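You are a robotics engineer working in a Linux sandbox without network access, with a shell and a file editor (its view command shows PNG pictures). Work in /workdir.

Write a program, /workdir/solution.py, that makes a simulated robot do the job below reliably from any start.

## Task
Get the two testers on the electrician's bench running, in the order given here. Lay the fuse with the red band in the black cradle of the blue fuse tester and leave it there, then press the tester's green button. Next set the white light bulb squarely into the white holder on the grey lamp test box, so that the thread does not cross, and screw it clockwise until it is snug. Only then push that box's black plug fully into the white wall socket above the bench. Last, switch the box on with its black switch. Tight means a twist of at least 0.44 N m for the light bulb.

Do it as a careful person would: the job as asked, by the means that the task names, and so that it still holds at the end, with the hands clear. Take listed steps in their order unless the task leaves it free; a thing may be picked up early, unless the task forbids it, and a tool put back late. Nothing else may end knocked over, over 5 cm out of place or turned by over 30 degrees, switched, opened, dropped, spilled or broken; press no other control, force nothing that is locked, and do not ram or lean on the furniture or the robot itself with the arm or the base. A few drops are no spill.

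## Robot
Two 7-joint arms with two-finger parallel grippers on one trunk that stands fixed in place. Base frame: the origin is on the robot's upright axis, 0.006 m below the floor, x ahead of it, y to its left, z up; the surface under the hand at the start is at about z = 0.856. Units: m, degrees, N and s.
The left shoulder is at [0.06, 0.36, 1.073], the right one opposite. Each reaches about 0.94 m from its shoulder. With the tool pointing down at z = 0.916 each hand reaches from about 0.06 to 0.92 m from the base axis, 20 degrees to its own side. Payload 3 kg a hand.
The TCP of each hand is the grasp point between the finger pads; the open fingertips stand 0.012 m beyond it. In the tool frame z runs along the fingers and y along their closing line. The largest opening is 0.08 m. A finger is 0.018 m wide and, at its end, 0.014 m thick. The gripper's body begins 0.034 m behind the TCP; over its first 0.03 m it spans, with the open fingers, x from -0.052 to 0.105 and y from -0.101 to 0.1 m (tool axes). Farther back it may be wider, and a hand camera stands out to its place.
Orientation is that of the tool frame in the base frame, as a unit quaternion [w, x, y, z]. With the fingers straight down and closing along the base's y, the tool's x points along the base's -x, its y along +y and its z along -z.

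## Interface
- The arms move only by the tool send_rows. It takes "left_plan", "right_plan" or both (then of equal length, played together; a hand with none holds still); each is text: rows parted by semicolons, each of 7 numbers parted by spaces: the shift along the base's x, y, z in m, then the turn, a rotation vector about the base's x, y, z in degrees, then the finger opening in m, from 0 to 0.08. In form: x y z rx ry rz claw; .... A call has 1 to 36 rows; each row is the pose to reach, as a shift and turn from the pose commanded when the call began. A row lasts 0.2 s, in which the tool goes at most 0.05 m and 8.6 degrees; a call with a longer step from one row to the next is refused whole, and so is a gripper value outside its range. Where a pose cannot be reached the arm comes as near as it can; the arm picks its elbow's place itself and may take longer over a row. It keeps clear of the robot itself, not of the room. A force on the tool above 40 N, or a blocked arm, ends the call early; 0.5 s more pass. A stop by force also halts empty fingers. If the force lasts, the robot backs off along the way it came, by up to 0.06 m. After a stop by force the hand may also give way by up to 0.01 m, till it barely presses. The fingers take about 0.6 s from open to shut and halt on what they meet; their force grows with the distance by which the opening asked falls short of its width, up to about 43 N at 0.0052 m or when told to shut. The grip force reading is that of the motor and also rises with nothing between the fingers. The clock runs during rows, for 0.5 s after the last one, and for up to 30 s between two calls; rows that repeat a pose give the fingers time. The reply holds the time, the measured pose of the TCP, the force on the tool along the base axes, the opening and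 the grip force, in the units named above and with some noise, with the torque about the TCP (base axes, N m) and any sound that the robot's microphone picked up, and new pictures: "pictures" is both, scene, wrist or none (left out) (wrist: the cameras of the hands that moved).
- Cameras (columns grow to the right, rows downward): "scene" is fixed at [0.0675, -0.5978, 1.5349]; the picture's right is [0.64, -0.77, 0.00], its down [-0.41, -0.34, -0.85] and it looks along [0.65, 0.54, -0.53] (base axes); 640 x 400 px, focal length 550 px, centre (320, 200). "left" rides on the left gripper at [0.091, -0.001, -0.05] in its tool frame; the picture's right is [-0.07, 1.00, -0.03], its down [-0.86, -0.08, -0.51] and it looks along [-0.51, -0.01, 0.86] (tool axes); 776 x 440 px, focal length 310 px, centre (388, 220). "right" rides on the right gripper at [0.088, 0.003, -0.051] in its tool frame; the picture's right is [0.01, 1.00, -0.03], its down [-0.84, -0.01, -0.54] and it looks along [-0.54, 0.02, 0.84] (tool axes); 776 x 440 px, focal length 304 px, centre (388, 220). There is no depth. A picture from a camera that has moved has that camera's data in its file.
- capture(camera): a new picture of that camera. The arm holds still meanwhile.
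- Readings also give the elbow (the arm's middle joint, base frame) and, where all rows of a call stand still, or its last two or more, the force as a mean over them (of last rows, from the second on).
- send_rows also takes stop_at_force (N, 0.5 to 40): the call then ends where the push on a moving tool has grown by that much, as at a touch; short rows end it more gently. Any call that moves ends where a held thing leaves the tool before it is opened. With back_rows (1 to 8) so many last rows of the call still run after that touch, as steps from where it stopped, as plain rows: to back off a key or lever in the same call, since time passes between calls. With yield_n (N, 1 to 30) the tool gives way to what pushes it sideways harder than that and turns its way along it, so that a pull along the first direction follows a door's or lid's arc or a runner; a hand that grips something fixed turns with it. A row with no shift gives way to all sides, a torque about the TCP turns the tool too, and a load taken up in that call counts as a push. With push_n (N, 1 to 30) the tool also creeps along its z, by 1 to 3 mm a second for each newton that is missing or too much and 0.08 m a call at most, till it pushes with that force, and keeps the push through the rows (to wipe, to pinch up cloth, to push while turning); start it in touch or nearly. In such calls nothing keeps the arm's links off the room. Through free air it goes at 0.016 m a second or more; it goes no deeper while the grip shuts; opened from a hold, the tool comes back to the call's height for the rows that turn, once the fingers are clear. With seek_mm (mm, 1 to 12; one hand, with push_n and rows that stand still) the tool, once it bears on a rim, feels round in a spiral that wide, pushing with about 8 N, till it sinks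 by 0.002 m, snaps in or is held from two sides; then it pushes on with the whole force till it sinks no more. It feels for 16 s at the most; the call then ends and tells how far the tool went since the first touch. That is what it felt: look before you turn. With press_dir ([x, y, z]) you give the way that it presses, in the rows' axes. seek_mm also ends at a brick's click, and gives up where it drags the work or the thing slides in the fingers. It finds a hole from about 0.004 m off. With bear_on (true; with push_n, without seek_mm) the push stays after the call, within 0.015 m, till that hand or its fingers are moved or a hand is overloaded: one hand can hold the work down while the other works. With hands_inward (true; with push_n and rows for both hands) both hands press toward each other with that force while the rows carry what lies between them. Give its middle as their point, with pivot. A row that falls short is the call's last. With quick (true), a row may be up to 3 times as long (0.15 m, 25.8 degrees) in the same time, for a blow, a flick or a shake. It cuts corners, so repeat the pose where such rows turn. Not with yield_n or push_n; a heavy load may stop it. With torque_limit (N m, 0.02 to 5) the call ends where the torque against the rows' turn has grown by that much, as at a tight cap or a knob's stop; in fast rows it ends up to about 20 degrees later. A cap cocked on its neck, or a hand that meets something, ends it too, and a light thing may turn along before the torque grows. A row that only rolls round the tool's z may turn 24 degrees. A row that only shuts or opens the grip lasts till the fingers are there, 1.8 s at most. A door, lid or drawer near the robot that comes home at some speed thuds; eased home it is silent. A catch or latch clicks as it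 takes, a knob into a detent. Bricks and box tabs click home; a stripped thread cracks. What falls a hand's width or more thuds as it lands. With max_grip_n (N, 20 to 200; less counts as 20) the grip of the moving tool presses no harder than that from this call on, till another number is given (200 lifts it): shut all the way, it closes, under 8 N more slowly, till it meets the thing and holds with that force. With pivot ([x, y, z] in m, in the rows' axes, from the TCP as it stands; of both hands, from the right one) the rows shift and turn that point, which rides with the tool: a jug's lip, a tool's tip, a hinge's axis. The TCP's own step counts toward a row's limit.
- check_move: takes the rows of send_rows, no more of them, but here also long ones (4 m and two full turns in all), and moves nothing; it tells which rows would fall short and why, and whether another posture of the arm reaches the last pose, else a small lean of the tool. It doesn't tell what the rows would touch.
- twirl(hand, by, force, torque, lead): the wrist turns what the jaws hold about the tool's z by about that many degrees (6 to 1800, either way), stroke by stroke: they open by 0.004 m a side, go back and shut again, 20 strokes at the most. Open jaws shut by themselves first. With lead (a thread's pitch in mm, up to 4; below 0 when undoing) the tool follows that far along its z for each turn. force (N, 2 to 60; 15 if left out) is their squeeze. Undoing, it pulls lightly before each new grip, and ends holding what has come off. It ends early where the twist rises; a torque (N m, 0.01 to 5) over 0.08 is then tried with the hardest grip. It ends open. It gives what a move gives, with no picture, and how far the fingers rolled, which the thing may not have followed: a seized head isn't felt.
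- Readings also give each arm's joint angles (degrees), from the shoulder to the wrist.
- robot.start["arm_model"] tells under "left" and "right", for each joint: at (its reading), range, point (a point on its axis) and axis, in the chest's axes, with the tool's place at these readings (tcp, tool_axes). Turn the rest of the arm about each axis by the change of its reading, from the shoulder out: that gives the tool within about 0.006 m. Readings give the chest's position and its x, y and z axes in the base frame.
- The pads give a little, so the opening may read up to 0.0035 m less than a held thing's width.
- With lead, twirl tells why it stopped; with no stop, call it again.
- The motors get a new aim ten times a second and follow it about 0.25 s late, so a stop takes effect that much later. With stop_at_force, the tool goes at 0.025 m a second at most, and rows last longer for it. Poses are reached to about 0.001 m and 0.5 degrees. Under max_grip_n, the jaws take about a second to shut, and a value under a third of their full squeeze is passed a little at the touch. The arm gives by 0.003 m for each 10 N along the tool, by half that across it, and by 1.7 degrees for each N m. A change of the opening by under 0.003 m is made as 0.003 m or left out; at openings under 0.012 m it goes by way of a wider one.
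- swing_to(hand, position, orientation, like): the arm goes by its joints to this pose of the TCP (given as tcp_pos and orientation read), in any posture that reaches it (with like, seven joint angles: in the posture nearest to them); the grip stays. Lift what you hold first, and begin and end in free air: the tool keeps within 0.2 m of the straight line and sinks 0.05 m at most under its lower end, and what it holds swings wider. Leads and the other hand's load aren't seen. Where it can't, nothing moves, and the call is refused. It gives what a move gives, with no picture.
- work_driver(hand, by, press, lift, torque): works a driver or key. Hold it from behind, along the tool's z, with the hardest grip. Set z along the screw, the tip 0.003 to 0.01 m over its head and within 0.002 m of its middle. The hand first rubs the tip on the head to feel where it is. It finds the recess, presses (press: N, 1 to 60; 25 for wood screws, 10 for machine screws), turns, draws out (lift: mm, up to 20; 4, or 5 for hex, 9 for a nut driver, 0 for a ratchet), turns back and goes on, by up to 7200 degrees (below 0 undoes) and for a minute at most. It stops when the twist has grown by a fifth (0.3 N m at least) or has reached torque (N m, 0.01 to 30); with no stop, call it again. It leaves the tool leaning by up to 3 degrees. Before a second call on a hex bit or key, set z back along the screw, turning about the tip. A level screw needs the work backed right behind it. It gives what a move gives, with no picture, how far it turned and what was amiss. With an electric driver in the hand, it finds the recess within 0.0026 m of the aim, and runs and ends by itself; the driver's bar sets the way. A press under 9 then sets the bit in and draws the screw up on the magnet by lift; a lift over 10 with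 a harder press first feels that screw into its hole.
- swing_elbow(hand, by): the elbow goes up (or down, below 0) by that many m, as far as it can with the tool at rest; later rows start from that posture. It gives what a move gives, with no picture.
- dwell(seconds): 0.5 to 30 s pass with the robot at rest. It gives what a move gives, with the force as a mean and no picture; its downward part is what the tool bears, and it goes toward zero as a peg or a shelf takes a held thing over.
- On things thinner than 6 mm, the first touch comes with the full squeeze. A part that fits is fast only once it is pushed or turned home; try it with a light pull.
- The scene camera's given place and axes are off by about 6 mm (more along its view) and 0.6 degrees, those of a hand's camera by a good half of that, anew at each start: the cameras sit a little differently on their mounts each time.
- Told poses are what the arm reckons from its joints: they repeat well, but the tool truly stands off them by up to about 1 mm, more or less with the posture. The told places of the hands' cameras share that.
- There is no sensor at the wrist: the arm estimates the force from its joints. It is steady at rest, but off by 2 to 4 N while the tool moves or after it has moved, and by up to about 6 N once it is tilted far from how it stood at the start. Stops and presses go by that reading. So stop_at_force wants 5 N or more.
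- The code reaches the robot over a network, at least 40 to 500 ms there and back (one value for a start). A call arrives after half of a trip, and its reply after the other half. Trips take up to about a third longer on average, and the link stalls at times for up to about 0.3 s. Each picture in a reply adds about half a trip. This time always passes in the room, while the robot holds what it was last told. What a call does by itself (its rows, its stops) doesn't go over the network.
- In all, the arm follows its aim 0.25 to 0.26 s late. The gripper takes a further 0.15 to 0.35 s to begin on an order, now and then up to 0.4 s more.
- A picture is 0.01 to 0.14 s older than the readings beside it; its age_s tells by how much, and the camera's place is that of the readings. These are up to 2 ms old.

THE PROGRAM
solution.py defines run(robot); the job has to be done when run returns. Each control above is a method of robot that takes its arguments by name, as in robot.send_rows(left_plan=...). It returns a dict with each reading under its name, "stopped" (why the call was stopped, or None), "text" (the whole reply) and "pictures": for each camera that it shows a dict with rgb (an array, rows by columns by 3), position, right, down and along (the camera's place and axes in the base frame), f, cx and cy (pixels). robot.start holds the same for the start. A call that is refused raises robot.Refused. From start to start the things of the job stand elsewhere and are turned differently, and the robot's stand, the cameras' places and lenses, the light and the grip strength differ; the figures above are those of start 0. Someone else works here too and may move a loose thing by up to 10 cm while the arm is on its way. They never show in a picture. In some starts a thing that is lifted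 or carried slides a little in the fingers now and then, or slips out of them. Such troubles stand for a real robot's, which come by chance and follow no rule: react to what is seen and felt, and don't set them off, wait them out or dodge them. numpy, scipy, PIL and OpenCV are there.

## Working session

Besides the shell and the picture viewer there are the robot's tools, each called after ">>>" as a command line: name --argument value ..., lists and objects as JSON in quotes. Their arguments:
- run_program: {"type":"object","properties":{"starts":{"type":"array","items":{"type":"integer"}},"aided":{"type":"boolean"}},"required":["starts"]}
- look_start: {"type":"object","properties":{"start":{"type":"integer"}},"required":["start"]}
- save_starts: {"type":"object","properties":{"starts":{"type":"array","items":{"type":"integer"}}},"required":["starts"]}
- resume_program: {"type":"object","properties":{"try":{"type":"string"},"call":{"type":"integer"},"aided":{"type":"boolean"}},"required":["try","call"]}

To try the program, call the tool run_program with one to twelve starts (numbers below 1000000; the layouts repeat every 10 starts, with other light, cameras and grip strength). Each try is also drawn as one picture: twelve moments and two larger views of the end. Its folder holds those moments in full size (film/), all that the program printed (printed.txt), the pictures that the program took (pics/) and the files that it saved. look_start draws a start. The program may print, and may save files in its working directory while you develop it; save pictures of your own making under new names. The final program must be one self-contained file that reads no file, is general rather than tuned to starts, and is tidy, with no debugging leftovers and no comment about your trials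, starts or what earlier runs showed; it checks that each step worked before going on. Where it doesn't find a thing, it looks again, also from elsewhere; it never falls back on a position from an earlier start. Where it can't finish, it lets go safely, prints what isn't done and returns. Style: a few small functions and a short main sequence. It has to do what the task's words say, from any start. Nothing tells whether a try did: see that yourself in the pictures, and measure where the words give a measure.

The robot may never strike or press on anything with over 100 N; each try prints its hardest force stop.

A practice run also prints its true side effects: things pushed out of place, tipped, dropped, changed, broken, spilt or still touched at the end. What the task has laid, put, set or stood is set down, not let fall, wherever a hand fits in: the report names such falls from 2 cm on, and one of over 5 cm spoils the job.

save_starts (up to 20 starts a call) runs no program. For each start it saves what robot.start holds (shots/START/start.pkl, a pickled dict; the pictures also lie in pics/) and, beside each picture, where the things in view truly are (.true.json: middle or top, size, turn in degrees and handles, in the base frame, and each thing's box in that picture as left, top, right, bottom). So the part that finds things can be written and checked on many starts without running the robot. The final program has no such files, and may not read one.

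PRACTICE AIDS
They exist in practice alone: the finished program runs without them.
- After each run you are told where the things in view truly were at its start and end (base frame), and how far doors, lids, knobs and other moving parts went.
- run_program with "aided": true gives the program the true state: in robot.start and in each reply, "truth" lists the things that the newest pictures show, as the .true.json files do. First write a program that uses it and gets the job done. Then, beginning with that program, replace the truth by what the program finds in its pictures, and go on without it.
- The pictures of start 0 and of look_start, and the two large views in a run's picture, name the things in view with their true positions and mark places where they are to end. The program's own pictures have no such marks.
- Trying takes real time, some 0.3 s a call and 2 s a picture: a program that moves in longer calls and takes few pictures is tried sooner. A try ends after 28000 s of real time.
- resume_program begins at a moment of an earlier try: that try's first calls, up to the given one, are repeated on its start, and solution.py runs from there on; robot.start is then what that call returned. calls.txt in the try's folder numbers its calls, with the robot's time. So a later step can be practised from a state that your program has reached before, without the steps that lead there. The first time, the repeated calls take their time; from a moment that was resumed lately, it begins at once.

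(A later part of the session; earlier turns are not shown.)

```bash
cd /workdir && wc -l dev/src/*.py && cat dev/src/a_head.py dev/src/b_vision.py
```

```text
  113 dev/src/a_head.py
  207 dev/src/b_vision.py
  100 dev/src/bb_things.py
  332 dev/src/c_arm.py
  507 dev/src/d_bench.py
  243 dev/src/e_steps.py
 1502 total
"""Test a fuse, then fit a bulb into the lamp test box, plug the box in and switch it on.

Poses are 4 x 4 matrices in the base frame. Things are found by fitting their outlines
to the hand cameras' pictures; moves are chosen against a simple model of the room.
"""
from collections import defaultdict, namedtuple
from contextlib import suppress
from copy import copy
from dataclasses import dataclass, replace
from functools import cache, partial, reduce
from itertools import cycle, islice, product
from operator import itemgetter, mul

import cv2
import numpy as np
from scipy.spatial import ConvexHull
from scipy.spatial.transform import Rotation


class Failed(Exception):
    """An attempt at a step did not work."""


class Blocked(Failed):
    """No clear way was found for a move."""


# ---------------------------------------------------------------- geometry

def pose(place=(0, 0, 0), axes=np.eye(3)):
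    matrix = np.eye(4)
    matrix[:3, :3], matrix[:3, 3] = axes, place
    return matrix


def shift(x=0.0, y=0.0, z=0.0):
    return pose((x, y, z))


def turn(x=0.0, y=0.0, z=0.0):
    """A turn by a rotation vector in degrees."""
    return pose(axes=cv2.Rodrigues(np.radians([x, y, z]))[0])


def lean(heading, pitch=0.0, roll=0.0):
    """The tool pointing down, its fingers raised by pitch toward the heading."""
    return turn(z=heading) @ turn(y=180 - pitch) @ turn(z=roll)


def place(frame):
    return frame[..., :3, 3]


def heading(vector):
    return np.degrees(np.arctan2(vector[1], vector[0]))


def apply(frame, points):
    return np.asarray(points) @ frame[:3, :3].T + frame[:3, 3]


def inverse(frame):
    return pose(-frame[:3, :3].T @ frame[:3, 3], frame[:3, :3].T)


def length(vectors):
    return np.linalg.norm(vectors, axis=-1)


def unit(vectors):
    return vectors / length(vectors)[:, None]


def angle(one, other):
    return np.degrees(np.arctan2(length(np.cross(one, other)), np.dot(one, other)))


def difference(start, end):
    """The shift and the rotation vector (degrees) that lead from start to end."""
    return place(end - start), np.degrees(cv2.Rodrigues(end[:3, :3] @ start[:3, :3].T)[0][:, 0])


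def line(poses, step=0.03, degrees=8.0):
    """Closely spaced poses along straight lines through the given ones, the first left out."""
    path = []
    for start, end in zip(poses, poses[1:]):
        move, spin = difference(start, end)
        count = int(max(length(move) / step, length(spin) / degrees)) + 1
        path += [pose(place(start) + part * move, (turn(*part * spin) @ start)[:3, :3])
                 for part in np.arange(1, count + 1) / count]
    return path


def lattice(low, high, spacing=1.0):
    """Points that fill a block, its corners among them."""
    axes = [np.linspace(a, b, int(np.ceil((b - a) / spacing)) + 1) for a, b in zip(low, high)]
    return np.stack(np.meshgrid(*axes), -1).reshape(-1, 3)


def lathe(profile, sides=24):
    """Points on a body of revolution about z, from (radius, height) pairs."""
    angles = (np.arange(sides) + 0.5) * 2 * np.pi / sides
    return np.array([(r * np.cos(a), r * np.sin(a), z) for r, z in profile for a in angles])


def rounded(low, high, radius):
    """Points on the corners of a block with rounded edges."""
    middle, half = np.add(low, high) / 2, np.subtract(high, low) / 2
    octant = lattice((0, 0, 0), (1, 1, 1), 2)[1:]
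    corner = half - radius + radius * octant / length(octant)[:, None]
    return np.vstack([middle + signs * corner for signs in product((-1, 1), repeat=3)])


# ---------------------------------------------------------------- vision

LIGHT, RED, BLUE = np.eye(3)
FINGER_TIP = lattice((-0.009, 0, -0.012), (0.009, 0.014, 0.012))
FINGER_ROOT = lattice((-0.01, 0.008, -0.04), (0.01, 0.026, -0.02))


def fingers(opening, shape):
    one = shape + (0, opening / 2, 0)
    return [one, one * (1, -1, 1)]


def blur(picture, width):
    return cv2.GaussianBlur(picture, (0, 0), width)


class View:
    """A picture as three tints: brightness, red against green, and blue against yellow."""

    def __init__(self, picture, camera):
        self.camera, self.focal = camera, picture["f"]
        self.centre = np.array([picture["cx"], picture["cy"]]) - 0.5
        red, green, blue = np.moveaxis(picture["rgb"] / np.median(picture["rgb"][::4, ::4], axis=(0, 1)), 2, 0)
        light = (red + green + blue) / 3
        colours = np.dstack([red - green, blue - (red + green) / 2]) / (light[..., None] + 0.15)
        self.tints = np.float32(np.dstack([blur(2 * np.sqrt(light), 0.6), blur(colours, 1)]))

    def project(self, points):
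        local = apply(inverse(self.camera), points)
        return self.centre + self.focal * local[..., :2] / np.maximum(local[..., 2:], 0.01)

    def sample(self, pixels):
        """The tints at an n x m array of pixels; NaN where nothing is seen."""
        if pixels.size == 0:
            return np.zeros((*pixels.shape[:2], 3))
        return cv2.remap(self.tints, np.float32(pixels), None, cv2.INTER_LINEAR, borderValue=(np.nan,) * 3)

    def tint_at(self, points, tint):
        """How strong a tint is at those of the points that are seen."""
        strengths = self.sample(self.project(points)[None])[0] @ tint
        return strengths[np.isfinite(strengths)]

    def glows(self, middle):
        """Whether the glass round a place is bright and without any shading."""
        light = self.tint_at(middle + lathe([(0.017, -0.016), (0.017, 0.006)]), LIGHT)
        return len(light) > 20 and light.mean() > 2.3 and light.std() < 0.007 * light.mean()

    def hide(self, points):
        cv2.fillConvexPoly(self.tints, cv2.convexHull(np.int32(self.project(points))), (np.nan,) * 3)


def part(points, tint, spacing=0.002, bare=lambda normal: True, shiny=False):
    """Samples along the edges of a convex part that stands out from its surround by the tint, if shiny either way.

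    A sample holds its place, the edge's direction, the normals of the faces on either side
    (zero for a face that isn't bare), the tint, a weight and whether it is shiny.
    """
    hull, samples = ConvexHull(points), []
    normals = np.array([normal * bare(normal) for normal in hull.equations[:, :3]])
    for face, corner in product(np.flatnonzero(normals.any(1)), range(3)):
        inner, start, end = points[np.roll(hull.simplices[face], -corner)]
        normal, beyond = normals[face], normals[hull.neighbors[face, corner]]
        if normal @ beyond < 0.9999:
            along = (end - start) * np.sign(np.cross(end - start, normal) @ (start - inner))
            count = int(length(along) / spacing) + 1
            samples += [np.r_[start + (end - start) * (n + 0.5) / count, along, normal, beyond, tint,
                              length(along) / spacing / count, shiny] for n in range(count)]
    return np.array(samples)


class Match(namedtuple("Match", "evidence support frame")):
    """A fitted frame, with the sum and the share of its outline that lies on edges; true if convincing."""

    def __bool__(self):
        return bool(self.evidence > (12 if self.support > 0.45 else 40))

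    def score(self):
        return self.support + self.evidence / 200


def best_of(matches):
    return max(matches, key=lambda match: match.evidence)


class Shape:
    """A thing's looks: its parts, and the convex body that hides those behind it (if plain, also those before it)."""

    def __init__(self, body, main, *parts, plain=False):
        self.planes = ConvexHull(body).equations + (0, 0, 0, 0.0005)
        self.main, self.samples, self.plain = main, np.vstack([main, *parts]), plain

    def outline(self, eye, samples):
        """Those samples that show on an outline from a place, and the directions out of it."""
        sight = eye - samples[:, :3]
        front, beyond = (np.einsum("ij,ij->i", samples[:, n:n + 3], sight) > 0 for n in (6, 9))
        samples = samples[front & ~beyond]
        start, end = (points @ self.planes[:, :3].T + self.planes[:, 3] for points in (samples[:, :3], eye))
        crossing = start / (start - end + 1e-12)
        enters = np.where(start > end, crossing, -1 if self.plain else 0).max(1)
        samples = samples[enters >= np.where(start > end, 1, crossing).min(1)]
        outward = np.cross(unit(samples[:, :3] - eye), unit(samples[:, 3:6]))
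        samples[:, 15] *= np.minimum(1, 1.25 * length(outward))  # an edge that is seen end on tells little
        return samples, unit(outward)

    def edges(self, frame, view, reach):
        """Look for edges up to reach pixels beside the outline.

        Gives for each sample: how its outline moves with the six freedoms of the frame,
        the edge's offset, the edge's strength (0 to 1) and the sample's weight.
        """
        camera = inverse(frame) @ view.camera
        samples, outward = self.outline(place(camera), self.samples)
        points, rays = samples[:, :3], samples[:, :3] - place(camera)
        outward /= length(outward @ camera[:3, :2])[:, None]
        motion = outward * (view.focal / (rays @ camera[:3, 2]))[:, None]
        steps = np.arange(-reach - 1.5, reach + 1.6, 0.5)
        pixels = view.project(apply(frame, points))[:, None] + steps[:, None] * (outward @ camera[:3, :2])[:, None]
        profiles = np.sum(view.sample(pixels) * samples[:, None, 12:15], 2)
        seen = np.isfinite(profiles[:, np.abs(steps) <= 2]).all(1)
        drops = profiles[seen, :-4] - profiles[seen, 4:]
        drops = np.where(samples[seen, 16:], np.abs(drops), drops)
        before, drop, after, steps = drops[:, :-2], drops[:, 1:-1], drops[:, 2:], steps[3:-3]
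        peaks = np.where((drop > before) & (drop >= after), np.maximum(drop, 0), 0)
        offsets = steps + np.where(peaks > 0, (after - before) / (8 * drop - 4 * before - 4 * after + 1e-6), 0)
        best = np.arange(len(drop)), np.argmax(np.tanh(peaks / 2) / (1 + (steps / reach) ** 2), 1)
        motion = np.c_[motion, np.cross(points, motion)]
        return motion[seen], offsets[best], np.minimum(peaks[best], 1), samples[seen, 15]

    def fit(self, frame, views, slack, widest=8, axes=np.eye(3)):
        """Move the frame till the outline lies on edges; slack (mm, degrees) is its freedom along the axes."""
        modes, moved = np.kron(np.eye(2), axes) * np.r_[np.divide(slack[:3], 1000), np.radians(slack[3:])], np.zeros(6)
        for reach in np.geomspace(max(widest, 8), 2, 7).round():
            motion, offsets, strengths, weights = map(
                np.concatenate, zip(*(self.edges(frame, view, reach) for view in views)))
            motion, step = motion @ modes, np.zeros(6)
            for scale in (reach, reach / 2, reach / 3):
                trust = weights * strengths / (1 + ((offsets - motion @ step) / scale) ** 2) ** 2 / 2
                step = np.linalg.solve((motion.T * trust) @ motion + np.eye(6), (motion.T * trust) @ offsets - moved)
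            moved, step = moved + step, modes @ step
            frame = frame @ shift(*step[:3]) @ turn(*np.degrees(step[3:]))
        agreement = weights @ (strengths / (1 + offsets ** 4))
        return Match(agreement - 0.35 * weights.sum(), agreement / (weights.sum() + 10), frame)


@dataclass(eq=False)
class Thing:
    name: str
    shape: Shape
    grain: float  # the step of a search for it
    rests: list  # the heights and turns in which it may lie
    slack: tuple  # how far it may be off such a rest, in mm and degrees
    bulk: list  # the corners of blocks that enclose it, in mm
    lookalike: float = 0  # the score that other things may reach with its shape
    play: float = 1  # how readily it turns between the fingers, in degrees

    def blocks(self, frame):
        return [(frame, *MM * np.array(corners)) for corners in self.bulk]

    def surface(self):
        return balls(np.vstack([lattice(*MM * np.array(corners), 0.03) for corners in self.bulk]))

    def contrast(self, frame, view, offsets):
        """How well the main part stands out from its surround, with the frame shifted by each offset."""
        samples, outward = self.shape.outline(place(inverse(frame) @ view.camera), self.shape.main)
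        if len(samples) == 0:
            return np.zeros(len(offsets))
        spread = np.searchsorted(np.cumsum(samples[:, 15]), np.linspace(0, 0.95, 20) * samples[:, 15].sum())
        inside, outside = (view.sample(view.project(offsets[:, None] + apply(frame, probes[spread])))
                           for probes in (samples[:, :3] + way * self.grain * outward for way in (-1, 1)))
        steps = np.tanh((inside - outside) @ samples[0, 12:15] / 2)
        return np.where(np.isfinite(steps), steps, 0.3).mean(1)

    def guesses(self, views, ground, low, high):
        """The likeliest frames within a rectangle on the ground frame."""
        offsets = lattice((-0.06, -0.06, 0), (0.06, 0.06, 0), self.grain)
        for height, turned in self.rests:
            frames = [ground @ pose(middle) @ turned for middle in lattice((*low, height), (*high, height), 0.115)]
            scores = np.array([sum(self.contrast(frame, view, offsets) for view in views) for frame in frames])
            for tile in np.argsort(-scores.max(1))[:2 + len(frames) // 20]:
                yield pose(offsets[scores[tile].argmax()]) @ frames[tile]

    def fit(self, views, guesses):
        """The best match that one of the guessed frames leads to, whichever way round."""
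        matches = []
        for frame in guesses:
            scale = max(view.focal / length(place(frame - view.camera)) for view in views)
            matches.append(self.shape.fit(frame, views, self.slack, 1.5 * self.grain * scale))
        frames = [match.frame for match in sorted(matches, key=lambda match: -match.evidence)[:4]]
        frames += [frames[0] @ turn(z=yaw) for yaw in (90, 180, 270)]
        return best_of(self.shape.fit(frame, views, self.slack) for frame in frames)

    def fit_in_hand(self, view, tool, grip):
        """The match between the fingers: as gripped, give or take its play, unless it clearly has moved."""
        def likelihood(match):
            slide, pivot = difference(tool, match.frame @ grip)
            return match.score() - 10 * length(slide) - length(pivot) / 130 / self.play

        fit = partial(self.shape.fit, views=[view], axes=grip[:3, :3])
        changes = product(lattice((-0.007, 0, -0.007), (0.007, 0, 0.007), 0.007), range(-28, 29, 14))
        stayed = best_of(fit(tool @ inverse(grip), slack=(1.1, 0.7, 1.1, 0.7, self.play, 0.7), widest=widest)
                         for widest in (8, 20))
        moved = max((fit(tool @ pose(slide) @ turn(y=pivot) @ inverse(grip), slack=(4, 1.5, 4, 3, 5, 3), widest=20)
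                     for slide, pivot in changes), key=likelihood)
        gain = likelihood(moved) - likelihood(stayed)
        return moved if gain * self.play > 0.3 * likelihood(stayed) + 0.07 else stayed
```

```bash
cd /workdir && cat dev/src/bb_things.py
```

```text
# ---------------------------------------------------------------- the things (sizes in mm)

MM = 0.001
UPRIGHT = np.eye(4)
ALL_WAYS_UP = Rotation.create_group("I").as_matrix()


def rod(radius, start, end, frame=UPRIGHT, sides=24):
    return MM * apply(frame, lathe([(radius, start), (radius, end)], sides))


def slab(low, high):
    return lattice(MM * np.array(low), MM * np.array(high))


def pads_shape():
    profile = ((-8, -5.4), (10.2, -5.4), (10.2, 9), (0, 12), (-8, 11.5))
    pads = fingers(0.08, MM * np.array([(x, y, z) for y in (0, 8.4) for x, z in profile]))
    return Shape(pads[0], *(part(pad, -8 * LIGHT) for pad in pads))


def fuse_shape(colour):
    def side(normal):
        return abs(normal[0]) < 0.5

    band, white, core = (rod(radius, -end, end, turn(y=90), 8) for radius, end in ((9.4, 3.2), (9.1, 14.9), (9, 23)))
    whole = MM * apply(turn(y=90), lathe([(7.8, -25), (9.3, -23), (9.3, 23), (7.8, 25)], 8))
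    return Shape(core, part(band, colour, 0.001, side), part(white, 8 * LIGHT, 0.003, side),
                 part(whole, 25 * BLUE, 0.003))


def tester_shape():
    case = MM * rounded((-124, -19, -50), (33, 111, -9), 8)
    brass = (slab((-101.5, y, -5.5), (-68.5, y + 17.7, -5.3)) for y in (17.15, 57.15))
    return Shape(case, part(case, 4 * BLUE, 0.005), part(rod(9, -6, -1, shift(-1.5)), -5 * RED - 2 * BLUE),
                 part(slab((-15, 24, -8), (15, 94.4, -7.8)), 4 * LIGHT),
                 *(part(contact, 3 * LIGHT - 3 * BLUE) for contact in brass))


def bulb_shape():
    glass = MM * lathe([(14, -55.5), (29.5, -19.9), (30.2, -0.9), (21.5, 18.2), (9.5, 25)])
    return Shape(glass, part(glass, 6 * LIGHT + 12 * BLUE), part(rod(13, -79.5, -55.5), -10 * LIGHT))


def box_shape():
    case = MM * rounded((-60, -70, -95), (140, 70, -25), 6.5)
    return Shape(case, part(case, 30 * BLUE, 0.006), part(rod(20, -25, 0), 10 * LIGHT),
                 part(rod(15.1, -0.2, 0), -6 * LIGHT), part(slab((79.4, -71, -75), (100.6, -70, -45)), -10 * LIGHT))


def plug_shape():
    body, outlet = MM * rounded((-18, -20, -12), (18, 20, 12), 6.4), shift(z=1.8) @ turn(x=90)
    pins = (MM * apply(shift(x), lathe([(2.35, -12), (2.35, -29), (1, -31)])) for x in (-9.5, 9.5))
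    return Shape(body, part(body, -8 * LIGHT), part(rod(5.25, 20, 34.3, outlet), -8 * LIGHT, 0.001),
                 part(rod(3, 34.3, 42, outlet), -8 * LIGHT, bare=lambda normal: abs(normal[1]) < 0.5),
                 *(part(pin, 8 * LIGHT + 12 * BLUE, bare=lambda normal: normal[2] < 0.5, shiny=True) for pin in pins),
                 plain=True)


def socket_shape():
    plate = slab((0, -41.5, -41.5), (6.9, 41.5, 41.5))
    holes = (rod(2.75, 0, 0.3, shift(y=y, z=-0.4) @ turn(y=90)) for y in (-9.5, 9.5))
    return Shape(plate, part(plate, 8 * LIGHT, 0.004), part(rod(24.1, 0, 0.3, turn(y=90)), 8 * LIGHT, 0.006),
                 *(part(hole, -5 * LIGHT, 0.0006) for hole in holes))


def rests(height, step, tilt=UPRIGHT, span=360):
    return [(height, turn(z=yaw) @ tilt) for yaw in range(0, span, step)]


PADS = pads_shape()
SOCKET = Thing("wall socket", socket_shape(), 0.015, [(0.17, turn(z=yaw)) for yaw in (-10, 0, 10)],
               (30, 30, 15, 0, 0, 10), [((0, -42, -42), (42, 42, 42))])
FUSE, BLUE_FUSE, YELLOW_FUSE = (
    Thing(name + " fuse", fuse_shape(colour), 0.0033, rests(0.009, 30, span=180) + rests(0.051, 30, span=180),
          (10, 10, 4, 0, 3, 20), [((-25, -9, -9), (25, 9, 9))])
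    for name, colour in (("red", 4 * RED + BLUE), ("blue", 3 * BLUE), ("yellow", -3 * BLUE - 2 * RED)))
TESTER = Thing("fuse tester", tester_shape(), 0.015, rests(0.05, 20), (10, 10, 3, 0, 0, 20),
               [((-125, -20, -50), (35, 112, -9)), ((-108, 11, -9), (-62, 81, 1)), ((-10, -10, -9), (10, 10, 0))])
BULB = Thing("bulb", bulb_shape(), 0.008,
             rests(0.08, 360) + rests(0.153, 360) + rests(0.033, 30, turn(x=80)) + rests(0.103, 30, turn(x=80)),
             (10, 10, 10, 10, 10, 0),
             [((-18, -18, 10), (18, 18, 25)), ((-27, -27, -40), (27, 27, 10)), ((-13, -13, -80), (13, 13, -40))])
BOX = Thing("lamp test box", box_shape(), 0.015, rests(0.095, 15), (10, 10, 3, 0, 0, 20),
            [((-60, -70, -95), (140, 70, -25)), ((-19, -19, -25), (19, 19, 0))])
PLUG = Thing("plug", plug_shape(), 0.007,
             [rest for tilt in (0, 35, -30, -60) for rest in rests(0.031 - abs(tilt) / 8000, 30, turn(x=tilt))]
             + rests(0.018, 90, turn(y=90)) + rests(0.088, 90, turn(y=90))
             + rests(0.17, 360, turn(y=-90) @ turn(z=-90)),
             (10, 10, 3, 10, 10, 20), [((-17, -19, -12), (17, 19, 12)), ((-12, -2, -31), (12, 2, -12))], 0.86, 3)

CRADLE = shift(-0.085, 0.046, 0.001) @ turn(z=90)  # the fuse's place, from the tester's button
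HOLDER = shift(z=0.06)  # the bulb's place before it is turned, from the holder's mouth
SWITCH = shift(0.09, -0.07, -0.06)  # the lever's pivot, from the holder's mouth
CORD = (0.16, 0, -0.07)  # where the cord leaves the box, from the holder's mouth
SLEEVE = np.array([0, -0.05, 0])  # where the cord leaves the plug
CORD_LENGTH = 0.255  # as far as the cord surely reaches between its stiff ends
PLUGGED = shift(-0.012) @ turn(y=-90) @ turn(z=-90)  # the plug's place with its cord down, from the socket
```

```bash
cd /workdir && cat dev/src/c_arm.py
```

```text
# ---------------------------------------------------------------- clearance

def balls(points, radius=0.0):
    return np.insert(np.asarray(points, float), 3, radius, axis=-1)


BOTTOM = np.array([0, 0, 1, -1])  # gives a sphere's lowest height
CAMERA = np.array([0.09, 0, -0.05])
HAND = np.vstack([
    balls(lattice((-0.01, -0.092, -0.1), (0.01, 0.092, -0.044), 0.024), 0.009),
    balls(lattice((-0.052, -0.016, -0.085), (-0.032, 0.016, -0.035))),
    balls([(0.093, 0, -0.068), (0.06, 0, -0.085)], 0.021),
    balls([(-0.04, -0.04, -0.127), (-0.055, -0.055, -0.127)], 0.028),
    balls([(0, 0, z) for z in np.linspace(-0.265, -0.125, 6)], 0.048)])


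def swept(spheres, path):
    """Spheres that ride on the tool, for each pose of a path."""
    path = np.asarray(path)
    return balls(spheres[:, :3] @ path[:, :3, :3].swapaxes(1, 2) + place(path)[:, None], spheres[:, 3])


def hand(opening):
    return np.vstack([HAND, *map(balls, fingers(opening, FINGER_ROOT))])


def gaps(spheres, blocks):
    """The gaps between each of the blocks (frame, low, high) and each sphere (x, y, z, radius)."""
    (frames, low, high), flat = map(np.float32, zip(*blocks)), np.float32(spheres.reshape(-1, 4).T).copy()
    local = frames[:, :3, :3].swapaxes(1, 2) @ (flat[:3] - frames[:, :3, 3:])
    out = np.maximum(low[..., None] - local, local - high[..., None])
    distances = np.linalg.norm(np.maximum(out, 0), axis=1) + np.minimum(out.max(1), 0)
    return (distances - flat[3]).reshape(-1, *spheres.shape[:-1])


def clearance(spheres, blocks):
    return gaps(spheres, blocks).min()


def hand_clearance(path, opening, blocks):
    """The gap that the hand keeps along a path; the fingertips may come closer."""
    tips = balls(np.vstack(fingers(opening, FINGER_TIP - (0, 0, 0.004))))
    return min(clearance(swept(hand(opening), path), blocks), 4 * clearance(swept(tips, path), blocks))


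# ---------------------------------------------------------------- arms

# Poses to go through in straight lines. Hold is the tool's pose on a thing, which a swing takes to the later poses.
Option = namedtuple("Option", "cost poses opening hold later", defaults=[0.08, None, ()])
WIDEST_ANGLES = np.radians([(-118, -95, -135, 0, -180, -22, -210), (118, 95, 135, 163, 180, 150, 210)])
MARGIN = 0.003  # the least gap between the hand and other things
LONG_WAY = 8  # the cost of turning a load by more than half a turn
LEVERS = np.array([0.6, 0.6, 0.5, 0.5, 0.25, 0.3, 0.12])  # about how far the hand is from each joint's axis
EASY_POSTURE = np.radians([0, 20, 0, 100, 0, 55, 0])
SEED_SPREAD = np.radians([50, 20, 80, 20, 160, 40, 170])
SEED_POSTURES = EASY_POSTURE + SEED_SPREAD * np.random.default_rng(0).uniform(-1, 1, (60, 7))


class Chain:
    """An arm's kinematics, for many postures at once: each is a row of joint angles in radians."""

    def __init__(self, model, chest):
        self.zero = np.radians(model["at"])
        self.low, self.high = np.clip(np.radians(model["range"]).T, *WIDEST_ANGLES)
        self.tool = chest @ pose(model["tcp"], np.transpose(model["tool_axes"]))
        self.hinges = [chest @ pose(point, Rotation.align_vectors(axis, (0, 0, 1))[0].as_matrix())
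                       for point, axis in zip(model["point"], model["axis"])]
        self.links = [inverse(one) @ other for one, other in zip(self.hinges, self.hinges[1:] + [self.tool])]

    def forward(self, postures):
        """The frames of the seven joints, each with its axis along z, and of the tool."""
        frames = [np.tile(self.hinges[0], (len(postures), 1, 1))]
        for link, change in zip(self.links, np.transpose(postures - self.zero)):
            spin = np.tile(np.eye(4), (len(postures), 1, 1))
            spin[:, :2, :2] = np.transpose([[np.cos(change), np.sin(change)], [-np.sin(change), np.cos(change)]])
            frames.append(frames[-1] @ spin @ link)
        return np.array(frames)

    def solve(self, goal, postures, rounds=25):
        """Postures near the given ones that reach the goal, and which of them do."""
        for _ in range(rounds):
            frames = self.forward(postures)
            axes, tools = frames[:7, :, :3, 2], frames[7]
            reached = np.abs(goal - tools).max((1, 2)) < 5e-4
            if reached.all():
                break
            error = np.c_[place(goal - tools), np.cross(tools[:, :3, :3], goal[:3, :3], axis=-2).sum(2) / 2]
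            motions = np.dstack([np.cross(axes, place(tools - frames[:7])), axes]).swapaxes(0, 1)
            unstopped = self.step(postures, motions, error) != postures
            postures = self.step(postures, motions * unstopped[..., None], error)
        return postures, reached

    def step(self, postures, motions, error):
        """One damped step against the tool's error, within the joints' limits."""
        change = motions @ np.linalg.solve(motions.swapaxes(1, 2) @ motions + 1e-4 * np.eye(6), error[..., None])
        change = change[..., 0] / np.maximum(1, np.abs(change).max(1) / 0.4)
        return self.limited(postures + change)

    def limited(self, postures, slack=0.06):
        return np.clip(postures, self.low + slack, self.high - slack)

    def follow(self, path, firsts):
        """The series of postures that follow a path on from each of the first ones, as far as they can."""
        series = np.array(firsts)[:, None]
        for goal in path:
            if len(series):
                postures, reached = self.solve(goal, 0.7 * series[:, -1] + 0.3 * self.limited(series[:, -1], 0.45), 8)
                smooth = np.abs(postures - series[:, -1]).max(1) < 0.5
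                series = np.hstack([series, postures[:, None]])[reached & smooth]
        return series

    def winding(self, *posture):
        """The tool's turn as a quaternion; those of two postures point apart if it turns the long way between them."""
        axes = np.array(self.hinges)[:, :3, 2]
        return reduce(mul, Rotation.from_rotvec(axes * (posture - self.zero)[:, None])).as_quat()

    def limbs(self, postures):
        """Spheres round the elbow, the forearm and the wrist."""
        elbow, wrist = self.forward(postures)[[3, 5]]
        return np.hstack([balls(np.linspace(place(elbow), place(wrist), 6, axis=1), 0.075),
                          swept(balls([(0, 0, -0.07), (0, 0, 0.07)], 0.055), wrist)])

    def strain(self, postures):
        """A cost that grows near joint limits, near full stretch and with joint travel."""
        slack = np.minimum(postures - self.low, self.high - postures).min(0)
        slack[3] = min(slack[3], postures[:, 3].min() - 0.6)
        awkward = np.abs(postures - EASY_POSTURE)[:, [0, 2, 4]].mean()
        travel = np.abs(np.diff(postures, axis=0)).sum()
        return 3 * np.maximum(0.3 - slack, 0).sum() + 0.5 * awkward + 0.03 * travel


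class Judge:
    """Puts costs on an arm's options. They must keep the margin from the blocks, and should keep the wanted gap."""

    def __init__(self, arm, blocks, from_here=False, margin=MARGIN, wanted=0.02):
        self.arm, self.blocks, self.from_here, self.margin, self.wanted = arm, blocks, from_here, margin, wanted
        self.tightness, self.tracks, self.winding = map(cache, (self.tightness, self.tracks, arm.chain.winding))

    def crowding(self, gap):
        return 5 * max(0, 1 - gap / self.wanted) ** 3 if gap > self.margin else np.inf

    def path(self, leg):
        poses = np.reshape(leg, (-1, 4, 4))
        return line([self.arm.tool if self.from_here else poses[0], *poses])

    def tightness(self, leg, opening):
        return self.crowding(hand_clearance(self.path(leg), opening, self.blocks))

    def least_cost(self, option):
        return option.cost + sum(self.tightness(leg, option.opening) for leg in legs(option))

    def tracks(self, leg):
        """The costs of following a leg in various postures, with the first and the last of these."""
        chain, path = self.arm.chain, self.path(leg)
        firsts, reached = chain.solve(path[0], [self.arm.joints] if self.from_here else SEED_POSTURES)
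        tracks = [(chain.strain(series) + self.crowding(clearance(chain.limbs(series), self.blocks) / 2), series)
                  for series in chain.follow(path, np.array(firsts)[reached])]
        return [(cost, series[0], series[-1]) for cost, series in tracks if cost < np.inf]

    def travel(self, joints, goal, loaded):
        """The cost of a swing; a load is best turned the short way, or a cord might wind round the hand."""
        long_way = loaded and self.winding(*joints) @ self.winding(*goal) < 0
        return 0.15 * np.abs(goal - joints).sum() + LONG_WAY * bool(long_way)

    def plans(self, option):
        """Ways to carry out an option: the cost, the first posture of each leg, and the last posture of all."""
        plans = [(0, [], self.arm.joints)]
        for leg in legs(option):
            plans = plans and [
                min(((so_far + cost + self.travel(joints, first, firsts or self.arm.load), [*firsts, first], last)
                     for so_far, firsts, joints in plans), key=itemgetter(0)) for cost, first, last in self.tracks(leg)]
        return plans


def legs(option):
    return [tuple(np.ravel(poses)) for poses in (option.poses, option.later) if len(poses)]


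class Arm:
    """One arm with its gripper and its camera."""

    def __init__(self, robot, side):
        self.robot, self.side = robot, side
        chest = pose(robot.start["chest position"], np.transpose(robot.start["chest axes"]))
        self.chain = Chain(robot.start["arm_model"][side], chest)
        self.random = np.random.default_rng(0)
        self.mount_error = np.eye(4)
        self.opening = 0.08
        self.sounds = ""
        self.load = None
        self.way_back = []
        self.read(robot.start, UPRIGHT)

    def read(self, reply, aim):
        """Take over the readings after a move to an aim; tell whether it ran to its end."""
        w, x, y, z = reply[self.side + "_orientation"]
        self.tool = pose(reply[self.side + "_tcp_pos"], Rotation.from_quat([x, y, z, w]).as_matrix())
        self.joints = np.radians(reply[self.side + "_joint angles"])
        self.width = reply[self.side + "_gripper_width"]
        move, spin = difference(self.tool, aim)
        self.aim = self.tool if reply["stopped"] or length(move) > 0.01 or length(spin) > 4 else aim
        self.sounds += str(reply.get("heard", ""))
        return not reply["stopped"]

    def play(self, path, **limits):
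        for first in range(0, len(path), 36):
            goals = path[first:first + 36]
            rows = [np.r_[(*difference(self.aim, goal), self.opening)] for goal in goals]
            plan = "; ".join(" ".join(f"{value:.5f}" for value in row) for row in rows)
            if not self.read(self.robot.send_rows(**{self.side + "_plan": plan}, **limits), goals[-1]):
                return False
        return True

    def move(self, *poses, step=0.03, degrees=7.0):
        """Go through the poses in straight lines."""
        if not self.play(line([self.aim, *poses], step, degrees)):
            raise Failed(f"the {self.side} hand was stopped on its way")

    def feel(self, goal, force, *via):
        """Go slowly toward the goal; tell whether a touch ended the move."""
        return not self.play(line([self.aim, *via, goal], 0.002), stop_at_force=force)

    def push(self, path, direction, force, **seeking):
        """Go along a path while pressing in a direction."""
        self.play(path, push_n=force, press_dir=direction.tolist(), **seeking)
        self.aim = self.tool

    def grip(self, opening):
        self.opening = opening
        self.play([self.aim] * 4)

    def picture(self):
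        picture = self.robot.capture(camera=self.side)["pictures"][self.side]
        told = pose(picture["position"], np.transpose([picture[axis] for axis in ("right", "down", "along")]))
        return View(picture, self.tool @ self.mount_error @ inverse(self.tool) @ told)

    def look(self):
        """A picture with the fingers blanked out."""
        view = self.picture()
        for finger in fingers(self.width - 0.001, 1.1 * np.vstack([FINGER_TIP, FINGER_ROOT])):
            view.hide(apply(self.tool, finger))
        return view

    def calibrate(self):
        """Correct the camera's place by where it sees the open finger pads."""
        fit = partial(PADS.fit, views=[self.picture()], slack=(8, 8, 8, 0.5, 0, 0.5), widest=20)
        match = best_of(fit(self.tool @ pose(offset)) for offset in lattice((-0.012,) * 3, (0.012,) * 3, 0.006))
        if match.support < 0.45:
            raise Failed(f"the {self.side} camera does not see the fingers")
        self.mount_error = inverse(match.frame) @ self.tool @ self.mount_error

    def body(self, postures):
        """Spheres round the arm, the hand and its load in these postures."""
        spheres = [hand(self.width), *map(balls, fingers(self.width, FINGER_TIP))]
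        if self.load:
            spheres.extend(swept(self.load[0].surface(), [inverse(self.load[1])]))
        return np.hstack([swept(np.vstack(spheres), self.chain.forward(postures)[7]), self.chain.limbs(postures)])

    def choose(self, options, blocks, patience=25, dearest=np.inf, **demands):
        """The best option that is in reach and clear of the blocks, and the posture to begin it in."""
        judge, best, best_cost = Judge(self, blocks, **demands), None, dearest
        for least, option in sorted(((judge.least_cost(option), option) for option in options), key=itemgetter(0)):
            if least + 0.4 >= best_cost or best and patience <= 0:
                break
            plans = judge.plans(option)
            patience -= bool(plans)
            for cost, firsts, _ in plans:
                if least + cost < best_cost:
                    best, best_cost = (option, firsts[0]), least + cost
        if best is None:
            raise Blocked(f"the {self.side} hand finds no clear way")
        return best

    def route(self, goal, lack):
        """Stops of a swing to the goal: drafts are bent till one has room, by ever milder standards."""
        def draft():
            stops = [self.joints, *self.way_back[:self.random.integers(len(self.way_back) + 1) * (rigour < 0.5)]]
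            via = self.random.normal((stops[-1] + goal) / 2, 0.8 * np.sqrt(1 - rigour))
            return evenly([*stops, self.chain.limited(via), goal])

        for rigour in np.geomspace(1, 0.06, 24):
            band = min((draft() for _ in range(12 if rigour < 1 else 1)), key=lambda band: lack(band, rigour).max())
            for _ in range(40):
                if lack(band, rigour).max() < 0.003:
                    self.way_back = shortcut(list(band), lambda *ends: lack(evenly(ends), rigour).max() < 0.004)[::-1]
                    return self.way_back[::-1]
                band = evenly([self.joints, *self.chain.limited(bent(band, partial(lack, rigour=rigour))[1:-1]), goal])
        raise Blocked(f"the {self.side} arm finds no clear way")

    def swing(self, postures):
        """Go through the postures; where one is refused, take the same way in a posture of the arm's choice."""
        for joints, tool in zip(postures, self.chain.forward(postures)[7]):
            x, y, z, w = Rotation.from_matrix(tool[:3, :3]).as_quat().tolist()
            try:
                reply = self.robot.swing_to(hand=self.side, position=place(tool).tolist(), orientation=[w, x, y, z],
                                            like=np.degrees(joints).tolist())
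            except self.robot.Refused:
                self.move(*self.chain.forward(joint_line([self.joints, joints], 0.1))[7])
            else:
                if not self.read(reply, tool):
                    raise Failed(f"the {self.side} arm was stopped on its way")


def joint_line(stops, step):
    """Postures at most a step apart through the given ones, the first left out."""
    return [joints for start, end in zip(stops, stops[1:])
            for joints in np.linspace(start, end, int(np.abs(end - start).max() / step) + 2)[1:]]


def evenly(stops):
    """Postures along the given ones, so spaced that the hand goes about as far from each to the next."""
    marks = np.cumsum([0, *length(np.diff(stops, axis=0) * LEVERS)])
    parts = np.linspace(0, marks[-1], int(marks[-1] / 0.015) + 3)
    return np.transpose([np.interp(parts, marks, angles) for angles in np.transpose(stops)])


def bent(band, lack):
    """A band of postures pushed one step out of wherever it lacks room."""
    lacks = lack(band)
    tight = np.flatnonzero(lacks)
    slopes = ([lack(band[tight] + nudge) for nudge in np.diag(0.004 / LEVERS)] - lacks[tight]).T / 0.004
    steps = np.minimum(lacks[tight] / (length(slopes) ** 2 + 0.01), 0.03 / (length(slopes) + 0.01))
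    shares = np.exp(-np.subtract.outer(np.arange(len(band)), tight) ** 2 / 12)
    return band - shares * steps @ slopes / LEVERS / shares.sum(1, keepdims=True).clip(1)


def shortcut(stops, free):
    """The stops without those that can be skipped."""
    last = next((n for n in range(len(stops) - 1, 1, -1) if free(stops[0], stops[n])), 1)
    return stops[:1] + shortcut(stops[last:], free) if stops else []
```

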